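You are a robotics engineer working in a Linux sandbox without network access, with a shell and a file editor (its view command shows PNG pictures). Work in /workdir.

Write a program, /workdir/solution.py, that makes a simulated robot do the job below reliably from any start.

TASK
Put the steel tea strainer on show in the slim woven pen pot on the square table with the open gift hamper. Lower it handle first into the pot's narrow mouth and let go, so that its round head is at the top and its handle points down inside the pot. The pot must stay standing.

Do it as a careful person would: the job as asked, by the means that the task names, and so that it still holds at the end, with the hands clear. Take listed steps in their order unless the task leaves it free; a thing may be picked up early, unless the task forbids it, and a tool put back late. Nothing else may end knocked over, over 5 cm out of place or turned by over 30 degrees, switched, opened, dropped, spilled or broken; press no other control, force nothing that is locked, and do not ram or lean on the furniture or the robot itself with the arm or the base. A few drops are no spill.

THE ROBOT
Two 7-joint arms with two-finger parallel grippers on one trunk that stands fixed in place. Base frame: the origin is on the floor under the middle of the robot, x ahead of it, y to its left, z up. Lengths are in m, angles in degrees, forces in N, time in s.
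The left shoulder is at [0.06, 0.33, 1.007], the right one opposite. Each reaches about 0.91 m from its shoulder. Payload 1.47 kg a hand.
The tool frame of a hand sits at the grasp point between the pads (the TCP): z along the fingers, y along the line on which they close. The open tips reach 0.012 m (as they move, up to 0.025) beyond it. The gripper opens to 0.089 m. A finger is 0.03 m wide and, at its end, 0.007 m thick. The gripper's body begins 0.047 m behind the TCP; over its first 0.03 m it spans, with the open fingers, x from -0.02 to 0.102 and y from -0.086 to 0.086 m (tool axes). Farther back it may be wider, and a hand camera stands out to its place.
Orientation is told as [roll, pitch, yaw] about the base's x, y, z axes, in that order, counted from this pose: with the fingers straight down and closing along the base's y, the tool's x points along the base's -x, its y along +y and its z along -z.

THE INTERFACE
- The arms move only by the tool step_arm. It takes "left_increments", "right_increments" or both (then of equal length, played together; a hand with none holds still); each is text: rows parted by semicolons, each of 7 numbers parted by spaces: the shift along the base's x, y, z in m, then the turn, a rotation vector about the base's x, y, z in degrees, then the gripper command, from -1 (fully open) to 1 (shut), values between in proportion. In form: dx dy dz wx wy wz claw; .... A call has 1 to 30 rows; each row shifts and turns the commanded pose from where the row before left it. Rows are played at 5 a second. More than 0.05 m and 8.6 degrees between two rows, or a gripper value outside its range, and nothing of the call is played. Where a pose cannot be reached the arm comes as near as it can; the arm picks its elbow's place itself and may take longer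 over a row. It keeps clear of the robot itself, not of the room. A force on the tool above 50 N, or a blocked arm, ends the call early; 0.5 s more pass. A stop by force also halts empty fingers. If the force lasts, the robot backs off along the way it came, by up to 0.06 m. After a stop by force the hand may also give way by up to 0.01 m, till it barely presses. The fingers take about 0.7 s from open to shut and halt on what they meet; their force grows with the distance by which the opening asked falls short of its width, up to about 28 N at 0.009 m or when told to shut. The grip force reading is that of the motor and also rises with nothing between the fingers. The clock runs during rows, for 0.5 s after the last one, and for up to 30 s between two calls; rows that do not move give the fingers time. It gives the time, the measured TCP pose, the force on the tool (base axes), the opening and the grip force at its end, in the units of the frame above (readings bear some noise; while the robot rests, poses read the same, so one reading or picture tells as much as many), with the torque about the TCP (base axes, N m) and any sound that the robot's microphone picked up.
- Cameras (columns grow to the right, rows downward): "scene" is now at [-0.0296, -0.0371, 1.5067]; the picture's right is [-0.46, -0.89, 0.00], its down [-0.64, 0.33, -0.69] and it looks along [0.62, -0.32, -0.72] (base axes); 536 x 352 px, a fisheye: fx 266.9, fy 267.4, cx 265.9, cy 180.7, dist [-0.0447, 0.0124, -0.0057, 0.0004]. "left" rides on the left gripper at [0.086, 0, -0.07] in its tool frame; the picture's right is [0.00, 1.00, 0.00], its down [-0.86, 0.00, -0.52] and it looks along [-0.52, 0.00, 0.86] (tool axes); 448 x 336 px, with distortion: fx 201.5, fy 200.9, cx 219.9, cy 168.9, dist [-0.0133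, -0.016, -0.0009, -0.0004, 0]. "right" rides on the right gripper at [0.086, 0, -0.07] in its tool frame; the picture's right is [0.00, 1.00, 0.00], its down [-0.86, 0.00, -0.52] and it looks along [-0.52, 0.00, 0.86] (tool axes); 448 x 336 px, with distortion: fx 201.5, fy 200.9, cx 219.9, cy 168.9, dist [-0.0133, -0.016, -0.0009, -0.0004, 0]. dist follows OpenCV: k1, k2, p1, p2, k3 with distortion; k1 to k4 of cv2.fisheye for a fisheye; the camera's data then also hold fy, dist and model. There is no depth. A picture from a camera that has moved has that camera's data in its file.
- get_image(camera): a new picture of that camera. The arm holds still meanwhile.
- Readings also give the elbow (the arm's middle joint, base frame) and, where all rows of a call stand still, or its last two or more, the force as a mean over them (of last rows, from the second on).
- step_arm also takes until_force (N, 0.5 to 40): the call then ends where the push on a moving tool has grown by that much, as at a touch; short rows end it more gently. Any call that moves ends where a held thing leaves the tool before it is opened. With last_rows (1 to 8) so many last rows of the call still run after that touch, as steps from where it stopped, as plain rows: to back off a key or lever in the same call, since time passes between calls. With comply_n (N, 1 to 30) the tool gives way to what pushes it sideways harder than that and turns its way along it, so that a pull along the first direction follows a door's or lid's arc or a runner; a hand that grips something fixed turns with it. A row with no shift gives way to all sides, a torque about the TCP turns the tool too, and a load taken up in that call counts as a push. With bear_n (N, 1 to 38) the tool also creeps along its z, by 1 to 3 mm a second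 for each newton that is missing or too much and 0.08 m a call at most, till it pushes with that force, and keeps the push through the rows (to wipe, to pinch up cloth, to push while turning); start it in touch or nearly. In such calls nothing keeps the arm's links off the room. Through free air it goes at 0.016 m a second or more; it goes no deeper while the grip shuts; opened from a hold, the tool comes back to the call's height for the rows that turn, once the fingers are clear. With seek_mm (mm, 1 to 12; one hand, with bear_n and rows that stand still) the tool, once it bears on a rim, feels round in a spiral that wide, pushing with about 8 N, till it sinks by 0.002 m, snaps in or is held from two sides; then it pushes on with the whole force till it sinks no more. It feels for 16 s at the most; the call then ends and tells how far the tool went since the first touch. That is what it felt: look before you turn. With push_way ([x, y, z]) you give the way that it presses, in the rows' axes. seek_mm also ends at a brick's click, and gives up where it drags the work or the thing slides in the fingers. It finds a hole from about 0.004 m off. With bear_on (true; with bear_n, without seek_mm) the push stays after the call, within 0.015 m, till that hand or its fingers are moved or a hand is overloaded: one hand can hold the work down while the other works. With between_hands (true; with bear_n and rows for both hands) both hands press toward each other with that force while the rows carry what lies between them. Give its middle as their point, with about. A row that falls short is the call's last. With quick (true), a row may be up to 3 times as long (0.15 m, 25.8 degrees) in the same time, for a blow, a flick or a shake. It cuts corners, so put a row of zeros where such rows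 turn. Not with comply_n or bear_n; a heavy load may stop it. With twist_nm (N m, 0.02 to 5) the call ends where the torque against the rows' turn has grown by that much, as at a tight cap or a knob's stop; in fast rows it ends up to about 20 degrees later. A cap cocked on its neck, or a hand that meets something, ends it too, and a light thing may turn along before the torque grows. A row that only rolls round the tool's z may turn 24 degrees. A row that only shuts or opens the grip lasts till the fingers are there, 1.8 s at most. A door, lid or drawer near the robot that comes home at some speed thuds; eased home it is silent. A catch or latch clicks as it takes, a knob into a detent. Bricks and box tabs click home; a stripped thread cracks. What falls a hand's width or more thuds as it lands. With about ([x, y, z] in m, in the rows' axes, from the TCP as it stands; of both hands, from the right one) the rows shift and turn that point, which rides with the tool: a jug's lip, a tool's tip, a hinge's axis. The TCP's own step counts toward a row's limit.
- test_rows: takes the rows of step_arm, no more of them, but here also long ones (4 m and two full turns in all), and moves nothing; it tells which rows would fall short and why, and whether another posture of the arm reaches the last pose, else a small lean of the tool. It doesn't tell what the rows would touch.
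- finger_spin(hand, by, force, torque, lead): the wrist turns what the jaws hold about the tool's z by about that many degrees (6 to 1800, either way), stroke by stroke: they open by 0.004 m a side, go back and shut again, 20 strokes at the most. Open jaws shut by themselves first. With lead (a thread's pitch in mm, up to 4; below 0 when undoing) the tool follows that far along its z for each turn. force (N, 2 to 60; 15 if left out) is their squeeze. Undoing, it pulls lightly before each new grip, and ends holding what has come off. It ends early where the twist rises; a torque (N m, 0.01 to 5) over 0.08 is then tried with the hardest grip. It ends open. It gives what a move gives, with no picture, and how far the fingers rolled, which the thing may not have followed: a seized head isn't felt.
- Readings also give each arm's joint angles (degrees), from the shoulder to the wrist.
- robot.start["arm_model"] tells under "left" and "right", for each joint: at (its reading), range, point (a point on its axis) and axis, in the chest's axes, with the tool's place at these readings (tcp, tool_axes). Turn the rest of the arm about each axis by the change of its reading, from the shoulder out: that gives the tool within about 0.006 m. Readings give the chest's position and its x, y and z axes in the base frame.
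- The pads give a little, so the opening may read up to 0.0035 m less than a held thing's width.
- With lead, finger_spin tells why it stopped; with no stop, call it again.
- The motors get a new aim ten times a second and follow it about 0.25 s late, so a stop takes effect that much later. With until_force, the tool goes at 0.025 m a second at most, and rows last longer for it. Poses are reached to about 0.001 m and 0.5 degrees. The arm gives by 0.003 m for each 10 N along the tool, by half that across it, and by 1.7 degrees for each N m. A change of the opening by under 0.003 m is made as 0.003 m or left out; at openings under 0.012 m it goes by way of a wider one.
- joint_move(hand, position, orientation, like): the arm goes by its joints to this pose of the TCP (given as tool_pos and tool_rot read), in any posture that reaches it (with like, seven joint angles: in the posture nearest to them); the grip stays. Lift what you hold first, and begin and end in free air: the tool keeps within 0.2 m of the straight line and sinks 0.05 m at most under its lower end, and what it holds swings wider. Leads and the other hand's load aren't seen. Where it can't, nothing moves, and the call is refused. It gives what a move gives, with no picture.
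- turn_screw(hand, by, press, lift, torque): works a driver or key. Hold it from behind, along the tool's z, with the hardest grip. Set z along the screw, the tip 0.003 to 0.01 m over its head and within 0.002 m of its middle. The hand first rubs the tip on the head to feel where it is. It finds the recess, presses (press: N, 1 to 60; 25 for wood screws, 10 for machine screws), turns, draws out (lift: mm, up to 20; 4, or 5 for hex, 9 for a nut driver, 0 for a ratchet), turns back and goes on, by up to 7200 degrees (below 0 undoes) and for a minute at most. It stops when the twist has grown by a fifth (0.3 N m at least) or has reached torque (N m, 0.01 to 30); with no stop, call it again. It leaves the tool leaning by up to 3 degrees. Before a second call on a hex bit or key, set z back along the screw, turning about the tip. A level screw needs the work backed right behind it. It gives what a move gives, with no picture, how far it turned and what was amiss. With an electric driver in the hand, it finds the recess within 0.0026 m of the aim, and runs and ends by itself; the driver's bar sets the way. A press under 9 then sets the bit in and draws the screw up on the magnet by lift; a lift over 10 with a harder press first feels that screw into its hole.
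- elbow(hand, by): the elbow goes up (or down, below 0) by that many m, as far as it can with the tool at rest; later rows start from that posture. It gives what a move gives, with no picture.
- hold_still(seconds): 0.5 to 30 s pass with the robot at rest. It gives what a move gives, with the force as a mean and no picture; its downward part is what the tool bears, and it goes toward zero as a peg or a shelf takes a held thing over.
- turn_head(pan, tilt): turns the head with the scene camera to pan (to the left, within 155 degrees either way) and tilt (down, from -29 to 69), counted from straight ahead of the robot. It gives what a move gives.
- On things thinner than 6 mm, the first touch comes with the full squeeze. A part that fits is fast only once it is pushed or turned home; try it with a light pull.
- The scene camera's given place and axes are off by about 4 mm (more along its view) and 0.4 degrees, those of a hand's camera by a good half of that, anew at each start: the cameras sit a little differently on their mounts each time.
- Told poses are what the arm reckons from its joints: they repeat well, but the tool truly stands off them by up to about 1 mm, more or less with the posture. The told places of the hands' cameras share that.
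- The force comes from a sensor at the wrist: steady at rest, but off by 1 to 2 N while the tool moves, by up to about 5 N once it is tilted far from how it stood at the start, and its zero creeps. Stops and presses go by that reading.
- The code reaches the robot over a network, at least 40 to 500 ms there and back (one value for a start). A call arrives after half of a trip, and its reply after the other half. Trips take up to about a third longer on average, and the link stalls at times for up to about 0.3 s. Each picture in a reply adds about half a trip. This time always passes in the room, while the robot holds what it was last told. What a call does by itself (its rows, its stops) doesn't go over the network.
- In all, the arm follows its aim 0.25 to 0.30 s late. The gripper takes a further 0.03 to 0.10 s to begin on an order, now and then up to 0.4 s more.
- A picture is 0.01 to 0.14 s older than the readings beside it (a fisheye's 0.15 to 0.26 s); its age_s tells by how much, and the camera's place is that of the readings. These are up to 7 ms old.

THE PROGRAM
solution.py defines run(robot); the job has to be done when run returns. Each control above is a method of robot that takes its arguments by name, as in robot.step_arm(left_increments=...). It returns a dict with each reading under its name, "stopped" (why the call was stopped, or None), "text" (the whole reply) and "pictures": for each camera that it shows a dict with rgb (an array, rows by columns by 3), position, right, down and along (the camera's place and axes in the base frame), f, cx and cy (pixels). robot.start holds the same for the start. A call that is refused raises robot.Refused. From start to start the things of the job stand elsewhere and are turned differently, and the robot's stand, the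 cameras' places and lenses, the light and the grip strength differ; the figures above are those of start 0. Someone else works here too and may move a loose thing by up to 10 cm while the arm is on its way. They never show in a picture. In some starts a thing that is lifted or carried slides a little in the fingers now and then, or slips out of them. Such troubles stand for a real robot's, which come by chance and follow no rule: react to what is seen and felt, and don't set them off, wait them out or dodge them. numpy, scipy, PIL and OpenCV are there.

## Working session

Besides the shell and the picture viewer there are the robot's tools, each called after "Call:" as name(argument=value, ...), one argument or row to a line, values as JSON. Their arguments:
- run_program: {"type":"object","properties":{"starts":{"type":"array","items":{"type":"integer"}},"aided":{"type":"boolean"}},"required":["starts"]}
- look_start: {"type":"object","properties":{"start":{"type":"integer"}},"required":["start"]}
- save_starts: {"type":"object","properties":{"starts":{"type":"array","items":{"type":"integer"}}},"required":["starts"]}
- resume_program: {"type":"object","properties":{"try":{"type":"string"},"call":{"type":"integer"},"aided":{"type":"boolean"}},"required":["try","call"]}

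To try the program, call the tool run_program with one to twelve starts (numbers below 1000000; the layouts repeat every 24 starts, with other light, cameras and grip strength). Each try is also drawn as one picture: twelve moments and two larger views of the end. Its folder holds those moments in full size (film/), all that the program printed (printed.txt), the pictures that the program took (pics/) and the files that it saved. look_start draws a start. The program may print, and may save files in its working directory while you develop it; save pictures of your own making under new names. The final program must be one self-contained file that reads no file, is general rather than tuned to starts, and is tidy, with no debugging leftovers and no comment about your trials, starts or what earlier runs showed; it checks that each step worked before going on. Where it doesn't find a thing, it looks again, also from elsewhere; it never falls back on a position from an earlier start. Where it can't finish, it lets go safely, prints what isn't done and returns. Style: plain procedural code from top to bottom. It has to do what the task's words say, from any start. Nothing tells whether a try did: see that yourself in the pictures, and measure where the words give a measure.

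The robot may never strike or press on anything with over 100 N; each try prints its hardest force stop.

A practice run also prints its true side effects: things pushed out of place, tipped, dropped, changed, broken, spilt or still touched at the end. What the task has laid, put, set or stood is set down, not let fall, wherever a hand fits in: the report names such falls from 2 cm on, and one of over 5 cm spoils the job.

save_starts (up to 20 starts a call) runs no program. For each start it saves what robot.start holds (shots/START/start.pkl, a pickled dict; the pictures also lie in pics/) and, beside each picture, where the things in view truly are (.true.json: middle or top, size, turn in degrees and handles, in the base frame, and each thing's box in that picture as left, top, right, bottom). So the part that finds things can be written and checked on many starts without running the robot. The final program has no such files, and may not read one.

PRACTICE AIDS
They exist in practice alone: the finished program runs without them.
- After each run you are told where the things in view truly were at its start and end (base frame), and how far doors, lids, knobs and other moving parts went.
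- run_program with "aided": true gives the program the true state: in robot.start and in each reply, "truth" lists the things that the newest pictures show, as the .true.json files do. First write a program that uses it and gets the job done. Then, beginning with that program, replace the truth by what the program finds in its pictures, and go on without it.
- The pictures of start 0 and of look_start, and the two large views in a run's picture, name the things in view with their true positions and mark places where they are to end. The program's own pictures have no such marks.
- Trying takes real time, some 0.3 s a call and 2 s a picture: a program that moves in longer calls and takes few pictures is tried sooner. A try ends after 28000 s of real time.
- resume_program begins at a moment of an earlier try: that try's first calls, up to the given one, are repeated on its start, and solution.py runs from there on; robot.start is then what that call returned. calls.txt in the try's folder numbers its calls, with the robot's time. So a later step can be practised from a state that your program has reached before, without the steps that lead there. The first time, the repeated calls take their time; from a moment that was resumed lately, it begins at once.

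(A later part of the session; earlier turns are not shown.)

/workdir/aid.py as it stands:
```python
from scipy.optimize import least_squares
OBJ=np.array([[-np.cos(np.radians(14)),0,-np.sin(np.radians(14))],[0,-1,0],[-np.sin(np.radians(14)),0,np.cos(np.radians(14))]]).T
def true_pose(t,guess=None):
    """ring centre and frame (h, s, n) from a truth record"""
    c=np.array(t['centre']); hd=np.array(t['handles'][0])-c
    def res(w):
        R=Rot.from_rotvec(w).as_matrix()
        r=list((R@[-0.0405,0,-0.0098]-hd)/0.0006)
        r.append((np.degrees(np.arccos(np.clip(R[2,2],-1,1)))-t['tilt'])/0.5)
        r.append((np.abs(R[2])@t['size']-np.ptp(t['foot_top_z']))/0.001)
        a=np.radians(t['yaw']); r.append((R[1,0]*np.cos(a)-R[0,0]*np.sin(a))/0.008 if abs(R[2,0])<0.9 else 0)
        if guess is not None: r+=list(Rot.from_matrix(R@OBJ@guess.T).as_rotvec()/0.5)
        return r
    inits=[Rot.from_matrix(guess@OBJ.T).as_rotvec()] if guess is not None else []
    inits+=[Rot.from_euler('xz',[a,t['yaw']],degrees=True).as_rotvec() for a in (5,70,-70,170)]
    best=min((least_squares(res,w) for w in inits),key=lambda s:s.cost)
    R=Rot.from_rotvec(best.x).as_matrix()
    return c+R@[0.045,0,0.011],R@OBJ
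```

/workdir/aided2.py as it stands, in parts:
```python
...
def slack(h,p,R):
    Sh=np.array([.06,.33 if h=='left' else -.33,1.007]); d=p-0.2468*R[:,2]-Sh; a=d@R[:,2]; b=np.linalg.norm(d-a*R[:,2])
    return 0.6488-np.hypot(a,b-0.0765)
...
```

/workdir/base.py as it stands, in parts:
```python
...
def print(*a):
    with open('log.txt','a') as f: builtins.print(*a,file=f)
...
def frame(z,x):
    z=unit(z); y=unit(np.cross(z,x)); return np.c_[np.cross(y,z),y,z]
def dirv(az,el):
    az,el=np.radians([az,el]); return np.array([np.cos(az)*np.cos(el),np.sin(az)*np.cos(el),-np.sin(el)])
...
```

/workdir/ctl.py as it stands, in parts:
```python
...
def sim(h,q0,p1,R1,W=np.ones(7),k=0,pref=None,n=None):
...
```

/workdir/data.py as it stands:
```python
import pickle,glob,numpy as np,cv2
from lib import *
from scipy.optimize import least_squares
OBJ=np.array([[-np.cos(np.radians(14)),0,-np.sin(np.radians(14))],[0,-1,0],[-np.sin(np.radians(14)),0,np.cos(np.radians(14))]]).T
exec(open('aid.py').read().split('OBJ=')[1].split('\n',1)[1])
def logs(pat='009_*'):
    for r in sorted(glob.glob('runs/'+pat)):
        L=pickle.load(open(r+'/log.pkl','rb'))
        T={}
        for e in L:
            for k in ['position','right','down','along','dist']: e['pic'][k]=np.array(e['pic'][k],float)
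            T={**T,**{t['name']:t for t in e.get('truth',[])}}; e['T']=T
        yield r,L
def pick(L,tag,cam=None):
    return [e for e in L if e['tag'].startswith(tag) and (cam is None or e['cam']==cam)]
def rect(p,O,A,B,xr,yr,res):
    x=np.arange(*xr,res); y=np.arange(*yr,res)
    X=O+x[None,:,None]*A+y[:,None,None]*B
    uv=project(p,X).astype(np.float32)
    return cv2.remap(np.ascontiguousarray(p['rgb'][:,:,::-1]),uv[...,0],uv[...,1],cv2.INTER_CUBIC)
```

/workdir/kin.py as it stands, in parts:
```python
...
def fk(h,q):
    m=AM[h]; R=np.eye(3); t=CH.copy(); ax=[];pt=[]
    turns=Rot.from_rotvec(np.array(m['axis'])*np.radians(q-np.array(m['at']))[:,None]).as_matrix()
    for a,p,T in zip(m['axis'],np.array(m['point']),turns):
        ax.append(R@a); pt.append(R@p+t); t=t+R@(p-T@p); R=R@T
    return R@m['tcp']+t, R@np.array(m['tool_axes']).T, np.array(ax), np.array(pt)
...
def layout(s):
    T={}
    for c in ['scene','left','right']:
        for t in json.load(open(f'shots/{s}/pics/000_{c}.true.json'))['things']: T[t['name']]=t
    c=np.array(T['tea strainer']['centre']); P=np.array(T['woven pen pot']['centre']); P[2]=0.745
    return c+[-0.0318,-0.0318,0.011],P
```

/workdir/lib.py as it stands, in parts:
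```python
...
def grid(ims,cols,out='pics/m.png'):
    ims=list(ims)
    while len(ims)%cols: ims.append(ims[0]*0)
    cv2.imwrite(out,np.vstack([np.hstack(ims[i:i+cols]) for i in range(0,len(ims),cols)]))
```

```bash
cd /workdir && cat > vis.py <<'E'
import numpy as np, cv2
UP=np.array([0,0,1.])
def view(pic):
    K=np.array([[pic['f'],0,pic['cx']],[0,pic['fy'],pic['cy']],[0,0,1]])
    rgb=cv2.undistort(np.ascontiguousarray(pic['rgb']).astype(np.float32)+8,K,np.array(pic['dist'],float))
    log=np.log(cv2.GaussianBlur(np.maximum(rgb,8),(0,0),0.6))
    col=np.dstack([log.mean(2),log[...,1]-log[...,0],log[...,2]-log[...,0]])
    A=np.array([pic['right'],pic['down'],pic['along']],float)
    return dict(eye=np.array(pic['position'],float),M=K@A,col=col,log=log)
def pixels(v,X):
    d=((X-v['eye'])@v['M'].T).astype(np.float32)
    return d[...,:2]/np.maximum(d[...,2:],1e-3)
def sample(v,img,X,fill=np.nan):
    uv=pixels(v,X); flat=uv.reshape(-1,uv.shape[-2],2)
    out=np.concatenate([cv2.remap(img,flat[i:i+30000],None,cv2.INTER_LINEAR,borderValue=(fill,)*4) for i in range(0,len(flat),30000)])
    return out.reshape(uv.shape[:-1]+img.shape[2:])
def ramp(x,a,b): return np.clip((x-a)/(b-a),0,1)
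def greyness(col): return ramp(col[...,2],-0.7,-0.35)*ramp(col[...,0],3.3,3.8)
def wickerness(col):
    g,b=col[...,1],col[...,2]
    return ramp(np.abs(g-0.47*b),0.15,0.07)*ramp(np.abs(b+0.83),0.4,0.25)
CELL=0.003
def band(r0,r1):
    n=int(r1/CELL)+1; r=np.hypot(*np.mgrid[-n:n+1,-n:n+1])*CELL
    k=((r>=r0)&(r<=r1)).astype(np.float32); return k/k.sum()
def mean(img,r0,r1): return cv2.filter2D(img,-1,band(r0,r1))
def bowl_score(col):
    grey=greyness(col); L=col[...,0]
    soft=grey*ramp(L,5.1,4.85)
    return mean(soft,0,0.031)-mean(grey,0.038,0.048)
def pot_score(col):
    L=col[...,0]; w=wickerness(col); lit=w*ramp(L,3.6,4.2)
    return mean(lit,0.031,0.037)*ramp(mean(L,0.031,0.037)-mean(L,0,0.025),0,0.8)*ramp(mean(w,0,0.025),0.2,0.7)*(1-0.5*mean(lit,0.042,0.05))
def sweep(views,score,lo,hi,count=3):
    xs,ys=np.arange(lo[0],hi[0],CELL),np.arange(lo[1],hi[1],CELL); zs=np.arange(lo[2],hi[2],0.008); vol=[]
    for z in zs:
        X=np.stack(np.broadcast_arrays(xs[:,None],ys[None,:],z),-1); tot=0; n=0
        for v in views:
            col=sample(v,v['col'],X); ok=cv2.erode(np.isfinite(col[...,0]).astype(np.uint8),np.ones((21,21)))
            tot=tot+score(np.nan_to_num(col))*ok; n=n+ok
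        vol.append(tot/np.maximum(n,len(views)*0.7))
    vol=np.array(vol); out=[]
    for _ in range(count):
        k,i,j=np.unravel_index(vol.argmax(),vol.shape); out.append((vol[k,i,j],np.array([xs[i],ys[j],zs[k]])))
        vol[:,max(i-15,0):i+16,max(j-15,0):j+16]=-1
    return out
E
cat > t.py <<'E'
from data import *
import vis,time
np.set_printoptions(precision=3,suppress=True,linewidth=170)
for r,L in logs():
    T=pick(L,'survey2','right')[0]['T']; H,F=true_pose(T['tea strainer']); P=np.array(T['woven pen pot']['centre']); P[2]=0.745
    V=[vis.view(e['pic']) for e in pick(L,'survey0')+pick(L,'survey2')]
    t=time.time()
    a=vis.sweep(V,vis.bowl_score,[0.4,-0.45,0.58],[1.05,0.5,0.78],2); b=vis.sweep(V,vis.pot_score,[0.4,-0.45,0.66],[1.05,0.5,0.86],2)
    print(r[14:].ljust(2),'bowl',*['%.2f %s'%(s,x-H) for s,x in a],'pot',*['%.2f %s'%(s,x-P) for s,x in b],'%.1f'%(time.time()-t))
E
python t.py
```

```text
10 bowl 0.68 [0.003 0.001 0.007] 0.58 [ 0.132 -0.245  0.039] pot 0.67 [0.    0.003 0.003] 0.21 [-0.006 -0.045 -0.053] 3.3
12 bowl 0.76 [ 0.002  0.001 -0.009] 0.50 [ 0.14  -0.242  0.031] pot 0.73 [ 0.003  0.    -0.005] 0.16 [-0.048 -0.054  0.107] 3.3
13 bowl 0.76 [ 0.004 -0.001 -0.009] 0.58 [ 0.139 -0.247  0.047] pot 0.55 [0.001 0.002 0.003] 0.24 [ 0.016 -0.055 -0.069] 3.2
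15 bowl 0.79 [-0.002 -0.003 -0.001] 0.48 [0.352 0.057 0.047] pot 0.67 [-0.003  0.     0.003] 0.22 [-0.027 -0.051  0.099] 3.3
16 bowl 0.85 [-0.002 -0.003  0.007] 0.48 [ 0.133 -0.246  0.055] pot 0.61 [-0.002  0.     0.003] 0.13 [ 0.007 -0.048 -0.053] 3.4
17 bowl 0.81 [-0.     0.003 -0.009] 0.56 [ 0.135 -0.246  0.047] pot 0.59 [ 0.     0.    -0.005] 0.17 [ 0.015 -0.048 -0.077] 3.3
18 bowl 0.79 [-0.001  0.002 -0.001] 0.52 [ 0.131 -0.244  0.047] pot 0.57 [-0.001  0.005  0.003] 0.20 [ 0.002 -0.046 -0.069] 3.4
19 bowl 0.71 [ 0.002  0.003 -0.001] 0.48 [0.296 0.06  0.111] pot 0.75 [0.002 0.006 0.003] 0.28 [ 0.002 -0.051  0.091] 3.4
20 bowl 0.73 [ 0.004  0.003 -0.001] 0.45 [ 0.133 -0.252  0.103] pot 0.57 [0.004 0.002 0.003] 0.25 [-0.005  0.053  0.051] 3.4
5  bowl 0.76 [-0.    -0.002 -0.001] 0.56 [ 0.132 -0.251  0.055] pot 0.60 [ 0.    -0.001  0.003] 0.18 [ 0.012 -0.055 -0.061] 3.3
6  bowl 0.71 [-0.     0.002 -0.001] 0.54 [0.327 0.038 0.087] pot 0.53 [0.    0.003 0.003] 0.18 [ 0.003 -0.045 -0.053] 3.5
7  bowl 0.73 [-0.    -0.001 -0.001] 0.53 [ 0.129 -0.244  0.119] pot 0.54 [0.    0.003 0.003] 0.19 [ 0.003 -0.045 -0.053] 3.4
```

```bash
cd /workdir && python - <<'E'
s=open('vis.py').read()
s=s.replace("""    return mean(soft,0,0.031)-mean(grey,0.038,0.048)""","""    return mean(soft*ramp(col[...,1],0.1,0),0,0.031)*ramp(mean(ramp(col[...,2],-0.4,-0.6),0.038,0.048),0.3,0.9)""")
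open('vis.py','w').write(s)
E
python t.py
```

```text
10 bowl 0.79 [ 0.003  0.001 -0.001] 0.51 [ 0.012 -0.047  0.087] pot 0.67 [0.    0.003 0.003] 0.21 [-0.006 -0.045 -0.053] 3.3
12 bowl 0.92 [ 0.002  0.001 -0.009] 0.53 [ 0.269  0.052 -0.009] pot 0.73 [ 0.003  0.    -0.005] 0.16 [-0.048 -0.054  0.107] 3.4
13 bowl 0.84 [ 0.004 -0.001 -0.009] 0.53 [ 0.202 -0.043  0.039] pot 0.55 [0.001 0.002 0.003] 0.24 [ 0.016 -0.055 -0.069] 3.4
15 bowl 0.89 [ 0.001 -0.003 -0.001] 0.50 [-0.008 -0.069  0.079] pot 0.67 [-0.003  0.     0.003] 0.22 [-0.027 -0.051  0.099] 3.4
16 bowl 0.95 [ 0.001 -0.    -0.001] 0.55 [ 0.193 -0.045  0.063] pot 0.61 [-0.002  0.     0.003] 0.13 [ 0.007 -0.048 -0.053] 3.4
17 bowl 0.94 [-0.    -0.    -0.009] 0.54 [ 0.294  0.042 -0.049] pot 0.59 [ 0.     0.    -0.005] 0.17 [ 0.015 -0.048 -0.077] 3.4
18 bowl 0.87 [ 0.002  0.002 -0.001] 0.49 [ 0.002 -0.052  0.079] pot 0.57 [-0.001  0.005  0.003] 0.20 [ 0.002 -0.046 -0.069] 3.3
19 bowl 0.84 [-0.001  0.003 -0.001] 0.57 [ 0.017 -0.084  0.095] pot 0.75 [0.002 0.006 0.003] 0.28 [ 0.002 -0.051  0.091] 3.3
20 bowl 0.82 [ 0.004  0.003 -0.001] 0.47 [ 0.271  0.024 -0.057] pot 0.57 [0.004 0.002 0.003] 0.25 [-0.005  0.053  0.051] 3.4
5  bowl 0.88 [-0.    -0.002 -0.001] 0.51 [ 0.192 -0.05   0.063] pot 0.60 [ 0.    -0.001  0.003] 0.18 [ 0.012 -0.055 -0.061] 3.5
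6  bowl 0.83 [-0.     0.002 -0.001] 0.53 [ 0.18  -0.058  0.079] pot 0.53 [0.    0.003 0.003] 0.18 [ 0.003 -0.045 -0.053] 3.4
7  bowl 0.82 [ 0.003 -0.001 -0.001] 0.53 [ 0.177 -0.058  0.079] pot 0.54 [0.    0.003 0.003] 0.19 [ 0.003 -0.045 -0.053] 3.4
```

```bash
cd /workdir && cat >> vis.py <<'E'
from scipy.spatial.transform import Rotation as Rot
RING=0.035; TIP=0.139; SLOPE=np.radians(14)
_a=np.radians(np.arange(0,360,10)); CIRCLE=np.c_[np.cos(_a),np.sin(_a),0*_a]
WIRES=np.array([[x,y,0] for x in np.arange(0.05,0.135,0.003) for y in (-0.0075,0.0075)])
def place(H,F,pts): return H[:,None]+pts@F.transpose(0,2,1)
def lying(yaw,slope=SLOPE):
    return Rot.from_euler('ZY',np.c_[yaw,slope+0*yaw]).as_matrix()
def wire_ridge(v,img,H,F):
    X=place(H,F,WIRES); ray=X-v['eye']; n=np.cross(ray,F[:,None,:,0]); n/=np.linalg.norm(n,axis=-1,keepdims=True)
    d=n*np.maximum(0.003,0.011*np.linalg.norm(ray,axis=-1,keepdims=True))
    return sample(v,img,X)-(sample(v,img,X+d)+sample(v,img,X-d))/2
def wire_score(v,H,F):
    return np.nan_to_num(np.tanh(wire_ridge(v,v['steel'],H,F)/0.05)).mean(1)
def ring_score(v,H,F):
    c=sample(v,v['steel'],place(H,F,CIRCLE*(RING-0.002)))-sample(v,v['steel'],place(H,F,CIRCLE*(RING+0.002)))
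    return np.nan_to_num(np.tanh(c/0.2)).mean(1)
def climb(score,x,spread,rounds=8,n=400):
    rng=np.random.default_rng(0); x=np.array(x,float); spread=np.array(spread,float)
    for _ in range(rounds):
        tries=x+spread*rng.standard_normal((n,len(x))); tries[0]=x
        s=score(tries); top=tries[np.argsort(-s)[:n//16]]
        x=top[0]; spread=0.3*spread+0.7*top.std(0)
    return s.max(),x
E
cat > t.py <<'E'
from data import *
import vis,time
np.set_printoptions(precision=4,suppress=True,linewidth=170)
D=[];N=[]
for r,L in logs():
    T=pick(L,'hover1')[0]['T']; H,F=true_pose(T['tea strainer']); yaw=np.arctan2(F[1,0],F[0,0])
    V=[vis.view(e['pic']) for e in pick(L,'hover')]
    for v in V: v['steel']=np.ascontiguousarray(v['col'][...,2])
    s,x=vis.climb(lambda p:sum(vis.ring_score(v,p[:,:3],vis.lying(p[:,3]))+vis.wire_score(v,p[:,:3],vis.lying(p[:,3])) for v in V),[*H,yaw],[.002,.002,.002,.02])
    F1=vis.lying(x[3:]); print(r[14:],'%.2f'%s,x[:3]-H,'%.1f'%np.degrees(x[3]-yaw),[ '%.2f %.2f'%(vis.ring_score(v,x[None,:3],F1)[0],vis.wire_score(v,x[None,:3],F1)[0]) for v in V])
    for v in V:
        D.append(vis.wire_ridge(v,v['col'],x[None,:3],F1).mean(1))
        ya=x[3]+np.radians(np.r_[-25:-10:1,10:25:1]); N.append(vis.wire_ridge(v,v['col'],np.repeat(x[None,:3],len(ya),0),vis.lying(ya)).reshape(-1,3))
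D=np.concatenate(D); N=np.concatenate(N); print(D.mean(0),D.std(0),N.std(0),np.corrcoef(N.T)); w=np.linalg.solve(np.cov(N.T),D.mean(0)); print(w/np.abs(w).max(), (D.mean(0)@w)/np.std(N@w), D.mean(0)/N.std(0))
E
python t.py
```

```text
10 2.92 [0.0007 0.     0.0036] -0.2 ['0.81 0.55', '0.81 0.75']
12 2.52 [0.0022 0.0027 0.005 ] -0.1 ['0.82 0.17', '0.81 0.72']
13 3.26 [ 0.0018 -0.0013  0.0011] 0.1 ['0.82 0.80', '0.81 0.84']
15 3.02 [-0.0033 -0.0023  0.0025] 0.3 ['0.76 0.71', '0.76 0.79']
16 3.21 [-0.0006 -0.0025  0.005 ] 0.4 ['0.83 0.70', '0.84 0.84']
17 2.90 [0.0002 0.0044 0.0067] -0.2 ['0.82 0.54', '0.84 0.70']
18 2.83 [0.0005 0.0011 0.0019] -0.1 ['0.79 0.46', '0.79 0.79']
19 3.67 [0.001  0.0022 0.0019] -0.3 ['0.85 0.97', '0.86 0.98']
20 2.98 [0.0044 0.0021 0.0069] 0.4 ['0.82 0.49', '0.85 0.82']
5 3.00 [ 0.0003 -0.0002  0.0076] 0.2 ['0.82 0.59', '0.82 0.77']
6 2.99 [0.0013 0.003  0.008 ] 0.1 ['0.81 0.61', '0.82 0.75']
7 3.32 [-0.0002 -0.0014  0.0006] 0.2 ['0.81 0.81', '0.81 0.89']
[0.1064 0.0522 0.1038] [0.1316 0.0263 0.0612] [0.1995 0.0443 0.0923] [[1.     0.9143 0.9083]
 [0.9143 1.     0.9338]
 [0.9083 0.9338 1.    ]]
[-0.289   1.      0.2973] 1.8895161915483867 [0.5335 1.1775 1.1248]
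```

```bash
cd /workdir && cat > t.py <<'E'
from data import *
import vis,time
np.set_printoptions(precision=4,suppress=True,linewidth=170)
out=[]
for r,L in logs():
    T=pick(L,'hover1')[0]['T']; H,F=true_pose(T['tea strainer']); yaw=np.arctan2(F[1,0],F[0,0])
    E=[e for e in pick(L,'hover')+pick(L,'pre0.08')+pick(L,'pre0.03')+pick(L,'pot1') if np.allclose(e['T']['tea strainer']['centre'],T['tea strainer']['centre'],atol=0.001)]
    V=[vis.view(e['pic']) for e in E]
    for v in V: v['steel']=np.ascontiguousarray(v['col']@np.float32([-0.25,1,0.3])*2); v['b']=np.ascontiguousarray(v['col'][...,2])
    def sc(p):
        F=vis.lying(p[:,3],p[:,4]); H=p[:,:3]; s=0
        for v in V:
            X=lambda d:H[:,None]+(vis.CIRCLE*(p[:,5,None,None]+d))@F.transpose(0,2,1)
            s=s+np.nan_to_num(np.tanh((vis.sample(v,v['b'],X(-0.001))-vis.sample(v,v['b'],X(0.001)))/0.3)).mean(1)+vis.wire_score(v,H,F)
        return s
    s,x=vis.climb(sc,[*H,yaw,0.244,0.034],[.002,.002,.002,.02,0.02,0.001],12)
    out.append([*(F.T@(x[:3]-H)),np.degrees(x[3]-yaw),np.degrees(x[4]),x[5]]); F1=vis.lying(x[3:4],x[4])
    print(r[14:],np.array(out[-1]),['%.2f'%vis.wire_score(v,x[None,:3],F1)[0] for v in V])
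print(np.mean(out,0),np.std(out,0))
E
python t.py
```

```text
10 [-0.0004 -0.0001  0.0007 -0.2041 13.5181  0.0366] ['0.82', '0.53', '0.66', '0.72', '0.48']
12 [ 0.0016 -0.0004 -0.0008 -0.8758 15.6766  0.0364] ['0.48', '0.75', '0.52', '0.58', '0.37']
13 [ 0.0006 -0.0027  0.0016  0.9769 12.0758  0.0364] ['0.83', '0.79', '0.66', '0.56', '-0.16']
15 [ 0.0033  0.001  -0.001  -0.7945 15.8739  0.036 ] ['0.83', '0.87', '0.35', '0.29', '0.84']
16 [-0.0027 -0.0018  0.0016  0.565  12.6438  0.0369] ['0.81', '0.85', '0.64', '0.54', '0.30']
17 [-0.0017  0.003  -0.0003 -1.4643 15.0119  0.0366] ['0.78', '0.52', '0.57', '0.66', '0.63']
18 [-0.0011  0.0014  0.0001 -0.5888 13.6679  0.0367] ['0.79', '0.73', '0.54', '0.66', '0.60']
19 [ 0.0021  0.0009  0.0035 -0.2595 14.0615  0.0357] ['0.92', '0.86', '0.79']
20 [-0.0004 -0.0016 -0.0023 -0.6902 14.2885  0.0376] ['0.71', '0.47', '0.76', '0.68', '0.38']
5 [-0.0011 -0.001   0.0025  0.2699 13.6107  0.0371] ['0.73', '0.81', '0.76', '0.59', '0.11']
6 [ 0.0002  0.0008  0.0005 -1.0293 15.2207  0.0364] ['0.79', '0.69', '0.68', '0.63', '-0.53']
7 [-0.0005 -0.0008  0.002   0.4504 13.1701  0.0361] ['0.84', '0.75', '0.70', '0.59', '0.88']
[-0.     -0.0001  0.0007 -0.3037 14.0683  0.0365] [0.0016 0.0016 0.0016 0.7057 1.1399 0.0005]
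```

```bash
cd /workdir && sed -i 's/RING=0.035;/RING=0.0365;/' vis.py && python - <<'E'
s=open('vis.py').read()
s=s.replace("M=K@A,col=col,log=log)","M=K@A,col=col,log=log,steel=col@np.float32([-0.5,2,0.6]),pale=col[...,2].copy())")
s=s.replace("c=sample(v,v['steel'],place(H,F,CIRCLE*(RING-0.002)))-sample(v,v['steel'],place(H,F,CIRCLE*(RING+0.002)))","c=sample(v,v['pale'],place(H,F,CIRCLE*(RING-0.0015)))-sample(v,v['pale'],place(H,F,CIRCLE*(RING+0.0015)))")
s=s.replace("np.tanh(c/0.2)","np.tanh(c/0.3)")
open('vis.py','w').write(s)
E
cat > t.py <<'E'
from data import *
import vis,time
np.set_printoptions(precision=4,suppress=True,linewidth=170)
for r,L in logs():
    T=pick(L,'hover0')[0]['T']; H,F=true_pose(T['tea strainer']); yaw=np.arctan2(F[1,0],F[0,0]); o=[]
    for E in [pick(L,'survey'),pick(L,'hover0'),pick(L,'hover0')+pick(L,'survey2'),pick(L,'hover')]:
        V=[vis.view(e['pic']) for e in E]
        res=[]
        for y0 in np.radians(np.arange(0,360,20)):
            sc=lambda p:sum(vis.ring_score(v,p[:,:3],vis.lying(p[:,3]))+vis.wire_score(v,p[:,:3],vis.lying(p[:,3])) for v in V)/len(V)-(p[:,2]-H[2])**2*1e3
            res.append(vis.climb(sc,[*H+[0.002,-0.002,0],y0],[.002,.002,.002,.15],5,200))
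        good=[s for s,x in res if abs((x[3]-yaw+np.pi)%(2*np.pi)-np.pi)<0.06]; bad=[s for s,x in res if abs((x[3]-yaw+np.pi)%(2*np.pi)-np.pi)>0.06]
        o.append('%.2f/%.2f'%(max(good+[0]),max(bad)))
    print(r[14:].ljust(2),*o)
E
time python t.py
```

```text
10 1.12/0.49 1.45/1.08 1.20/0.58 1.43/0.97
12 0.91/0.53 1.33/0.95 1.01/0.61 1.29/0.95
13 0.81/0.58 1.55/1.18 1.02/0.70 1.55/1.11
15 0.89/0.49 1.44/1.10 1.15/0.57 1.49/1.03
16 0.86/0.67 1.49/1.15 0.99/0.75 1.54/1.15
17 0.93/0.66 1.48/1.11 1.02/0.70 1.42/1.14
18 0.99/0.59 1.38/1.06 1.13/0.58 1.42/0.95
19 1.12/0.65 1.63/1.15 1.18/0.67 1.62/1.16
20 0.94/0.64 1.53/1.10 1.24/0.77 1.42/1.10
5  0.87/0.57 1.49/1.12 0.90/0.66 1.44/1.06
6  0.93/0.58 1.54/1.13 1.20/0.67 1.48/1.06
7  0.99/0.58 1.55/1.19 1.25/0.62 1.58/1.14
real	0m41.532s
user	0m40.817s
sys	0m0.365s
```

```bash
cd /workdir && cat > chain.py <<'E'
from ctl import *
np.set_printoptions(precision=0,suppress=True,linewidth=170)
UP=np.array([0,0,1.]); LO,HI=np.array(AM['left']['range']).T
def track(h,q,poses):
    worst=1e3; out=[]; where=None
    for k,(p1,R1) in enumerate(poses):
        p0,Ra,_,_=fk(h,q); w=Rot.from_matrix(R1@Ra.T).as_rotvec()
        n=int(max(2,np.ceil(np.linalg.norm(p1-p0)/0.02),np.ceil(np.degrees(np.linalg.norm(w))/5)))
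        for i in list(range(1,n+1))+[n,n]:
            p=p0+(p1-p0)*i/n; R=Rot.from_rotvec(w*i/n).as_matrix()@Ra
            pp,RR,ax,pt=fk(h,q)
            e=np.r_[p-pp,0.3*Rot.from_matrix(R@RR.T).as_rotvec()]
            J=np.vstack([np.cross(ax,pp-pt).T,0.3*ax.T])
            q=q+np.degrees(J.T@np.linalg.solve(J@J.T+1e-4*np.eye(6),e))
            m=np.minimum(q-LO,HI-q)
            if m.min()<worst: worst=m.min(); where=(k,int(m.argmin())+1)
        if np.linalg.norm(e)>0.003: return -99,(k,'far'),out
        out.append(q)
    return worst,where,out
def manifold(h,p,R,q,step=12,n=12):
    q=sim(h,np.array(q,float),p,R); res=[q]
    for sg in (1,-1):
        c=q; prev=None; side=[]
        for i in range(n*4):
            pp,RR,ax,pt=fk(h,c); J=np.vstack([np.cross(ax,pp-pt).T,0.3*ax.T]); v=np.linalg.svd(J)[2][-1]
            v*=np.sign(v[1])*sg if prev is None else np.sign(v@prev); prev=v; c=sim(h,c+step/4*v,p,R)
            if i%4==3: side.append(c)
        res=res+side if sg==1 else side[::-1]+res
    return res
def plan(H,P,yaw=45,haz=45,lean=50,XZ=0.86):
    F=Rot.from_euler('ZY',[yaw,14],degrees=True).as_matrix(); h=F[:,0]
    R=frame(dirv(yaw-90,90-lean),dirv(yaw,0)); g=H+0.06*h-0.015*R[:,2]; R2=frame(dirv(yaw-90,55),dirv(yaw,0))
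    X=H.copy(); X[2]=XZ; RR=frame(dirv(haz,33),UP)
    while slack('right',X,RR)<0.03: X-=0.01*dirv(45,0)
    rel=np.array([-0.056,0,-0.006]); Fr=frame([0,1,0],[0.94,0,0.34]); RL=frame(dirv(haz,0),-UP)@Fr.T; pL=X-RL@rel
    az=np.degrees(np.arctan2(P[1]+.33,P[0]-.06)); Rp=frame(dirv(az,33),UP); Ro=frame(dirv(-45,5),UP); po=P-0.18*dirv(-45,0)+[0,0,0.11]
    left=[(g-0.13*R2[:,2],R2),(g-0.06*R[:,2],R),(g,R),(g+[0,0,0.06],R),(pL,RL),(pL-0.08*RL[:,2],RL),(pL-0.08*RL[:,2]+[0,0,0.1],RL),(po-0.05*Ro[:,2]+[0,0,0.05],Ro),(po,Ro)]
    Rs=frame(dirv(haz,15),UP)
    right=[(X-0.09*Rs[:,2],Rs),(X-0.06*RR[:,2],RR),(X,RR),(X+[0,0,0.1],RR),(P-0.12*dirv(az,0)+[0,0,0.215],Rp),(P+[0,0,0.165],Rp),(P+[0,0,0.025],Rp),(P+[0,0,0.045]-0.1*Rp[:,2],Rp)]
    return dict(left=left,right=right)
SUR=dict(left=(np.array([0.62,0.2,1.0]),frame(dirv(-20,50),UP)),right=(np.array([0.62,-0.2,1.0]),frame(dirv(20,50),UP)))
if __name__=='__main__':
  for h in ['left','right']:
    Q=manifold(h,*SUR[h],[-80.0, 18.0, 92.1, 128.8, -37.1, 14.6, 18.6],20,8)
    PL=[plan(*layout(s))[h] for s in range(24)]
    for q in Q:
        if np.minimum(q-LO,HI-q).min()<5: continue
        r=[track(h,q,pl) for pl in PL]; m=np.array([x[0] for x in r])
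        print(h,q,'min %.0f med %.0f'%(m.min(),np.median(m)),r[m.argmin()][1],m.argmin(),'elbow %.2f %.2f %.2f'%tuple(fk(h,q)[3][3]))
E
time python chain.py
```

```text
left [-148.    1.  162.  130.   19.   12.  -23.] min -57 med -31 (6, 3) 14 elbow 0.11 0.32 1.30
left [-134.    1.  147.  131.   17.   11.  -22.] min -32 med -14 (6, 3) 8 elbow 0.11 0.32 1.30
left [-120.    2.  133.  131.   16.   11.  -21.] min -17 med -3 (6, 3) 8 elbow 0.11 0.33 1.30
left [-106.    3.  119.  131.   12.   11.  -19.] min -5 med 5 (6, 3) 8 elbow 0.11 0.33 1.30
left [-94.   4. 107. 131.   5.  11. -13.] min -26 med 4 (6, 3) 8 elbow 0.11 0.34 1.30
left [-86.   8.  99. 131.  -7.  11.  -4.] min 8 med 23 (7, 4) 21 elbow 0.11 0.36 1.30
left [-82.  12.  94. 130. -22.  12.   8.] min 9 med 24 (7, 4) 21 elbow 0.12 0.38 1.29
left [-80.  18.  92. 129. -37.  15.  19.] min 11 med 21 (7, 4) 21 elbow 0.13 0.41 1.29
left [-78.  25.  92. 127. -52.  19.  29.] min 10 med 19 (7, 6) 1 elbow 0.14 0.44 1.27
left [-77.  35.  93. 125. -65.  27.  37.] min -195 med 15 (8, 7) 14 elbow 0.15 0.48 1.25
left [-75.  46.  97. 124. -76.  37.  42.] min -194 med -170 (8, 7) 14 elbow 0.17 0.52 1.21
left [-72.  59. 101. 124. -85.  49.  44.] min -193 med -170 (8, 7) 14 elbow 0.18 0.55 1.17
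left [-69.  72. 105. 123. -93.  61.  44.] min -191 med -164 (8, 7) 14 elbow 0.21 0.57 1.11
left [ -65.   84.  110.  124. -100.   73.   43.] min -188 med -151 (8, 7) 14 elbow 0.23 0.57 1.05
left [ -60.   96.  116.  124. -107.   85.   40.] min -188 med -154 (8, 7) 14 elbow 0.25 0.56 1.00
left [ -54.  108.  122.  125. -115.   96.   37.] min -176 med -119 (7, 7) 10 elbow 0.27 0.54 0.95
right [-147.    1.  161.  130.   19.   12.  -23.] min -71 med -11 (7, 3) 17 elbow 0.11 -0.32 1.30
right [-133.    1.  147.  130.   17.   11.  -22.] min -23 med 6 (4, 7) 1 elbow 0.11 -0.32 1.30
right [-119.    2.  133.  131.   16.   11.  -21.] min -36 med 16 (4, 7) 1 elbow 0.11 -0.33 1.30
right [-105.    3.  119.  131.   13.   11.  -19.] min -99 med 19 (0, 'far') 10 elbow 0.11 -0.33 1.30
right [-93.   4. 106. 131.   6.  11. -13.] min 26 med 41 (4, 4) 1 elbow 0.11 -0.34 1.30
right [-86.   8.  98. 131.  -7.  11.  -4.] min 25 med 40 (4, 4) 1 elbow 0.11 -0.36 1.30
right [-82.  12.  94. 130. -22.  12.   8.] min 25 med 39 (4, 4) 1 elbow 0.12 -0.38 1.29
right [-80.  18.  92. 129. -37.  15.  19.] min 25 med 38 (4, 4) 1 elbow 0.13 -0.41 1.29
right [-78.  25.  92. 127. -52.  19.  29.] min -99 med 33 (1, 'far') 2 elbow 0.14 -0.44 1.27
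right [-77.  35.  93. 125. -65.  27.  37.] min -99 med -4 (1, 'far') 2 elbow 0.15 -0.48 1.25
right [-75.  46.  97. 124. -76.  37.  42.] min -99 med 4 (1, 'far') 2 elbow 0.17 -0.52 1.21
right [-72.  59. 101. 124. -85.  49.  44.] min 3 med 10 (0, 5) 19 elbow 0.18 -0.55 1.17
right [-69.  72. 105. 123. -93.  61.  44.] min 4 med 14 (0, 5) 19 elbow 0.21 -0.57 1.11
right [ -65.   84.  110.  124. -100.   73.   43.] min 3 med 6 (0, 5) 21 elbow 0.23 -0.57 1.05
right [ -60.   96.  116.  124. -108.   85.   40.] min -7 med -5 (0, 2) 14 elbow 0.25 -0.56 1.00
right [ -54.  108.  122.  125. -115.   96.   37.] min -21 med -16 (0, 2) 14 elbow 0.27 -0.54 0.95
real	0m16.500s
user	0m16.322s
sys	0m0.057s
```

```bash
cd /workdir && cat >> vis.py <<'E'
HEAD=np.vstack([CIRCLE*r+[0,0,-d] for r,d in [(RING,0),(0.032,0.012),(0.026,0.024),(0.016,0.032),(0.004,0.035)]])
def outline(v,H,F):
    uv=pixels(v,place(H,F,HEAD)); out=CIRCLE[:,:2].astype(np.float32)
    return np.take_along_axis(uv,(uv@out.T).argmax(1)[...,None],1),out
def outline_score(v,H,F):
    uv,out=outline(v,H,F); step=out*np.float32(max(1.5,0.0015*v['M'][0,:].dot(v['M'][0,:])**.5/np.linalg.norm(H[0]-v['eye'])))
    a,b=(cv2.remap(v['pale'],uv+k*step,None,cv2.INTER_LINEAR,borderValue=np.nan) for k in (-1,1))
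    return np.nan_to_num(np.tanh((a-b)/0.3)).mean(1)
E
cat > t.py <<'E'
from data import *
import vis,time
np.set_printoptions(precision=4,suppress=True,linewidth=170)
ims=[]
from kin import frame,dirv
for r,L in [x for x in logs() if x[0][14:] in ('12','5','18')]:
    for tag,cam in [('pre0.08','left'),('see','right'),('take0.07','right'),('take0.00','right'),('held','right'),('end','right')]:
        e=pick(L,tag,cam)[-1]; H,F=true_pose(e['T']['tea strainer'],None if tag[0]=='p' else frame(dirv(45,0),[0,0,-1]))
        if tag in('see','take0.07','take0.00'): F=frame(e['left'][1][:,1]*np.sign(e['left'][1][:,1]@F[:,2]),F[:,0])
        if tag=='held': F=frame(np.cross(F[:,0],e['right'][1][:,1])*np.sign(np.cross(F[:,0],e['right'][1][:,1])@F[:,2]),F[:,0])
        v=vis.view(e['pic']); s,x=vis.climb(lambda p:vis.outline_score(v,H+p,np.repeat(F[None],len(p),0))-(p**2).sum(1)*2e3,[0,0,0],[.003]*3,6,200)
        uv=vis.outline(v,(H+x)[None],F[None])[0][0]; c=uv.mean(0); k=280/(np.ptp(uv,axis=0).max()*1.4)
        M=np.array([[k,0,140-k*c[0]],[0,k,140-k*c[1]]]); im=cv2.warpAffine(np.clip(np.exp(v['log'])-8,0,255).astype(np.uint8)[:,:,::-1],M,(280,280),flags=cv2.INTER_CUBIC)
        for q in uv*k+M[:,2]: cv2.circle(im,(int(q[0]),int(q[1])),1,(0,255,0),-1)
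        cv2.putText(im,'%s %.2f %s'%(tag,s,np.round(F.T@x*1000).astype(int)),(3,12),0,0.45,(0,255,0),1); ims.append(im)
grid(ims,6)
E
python t.py
```

```text
(no output)
```

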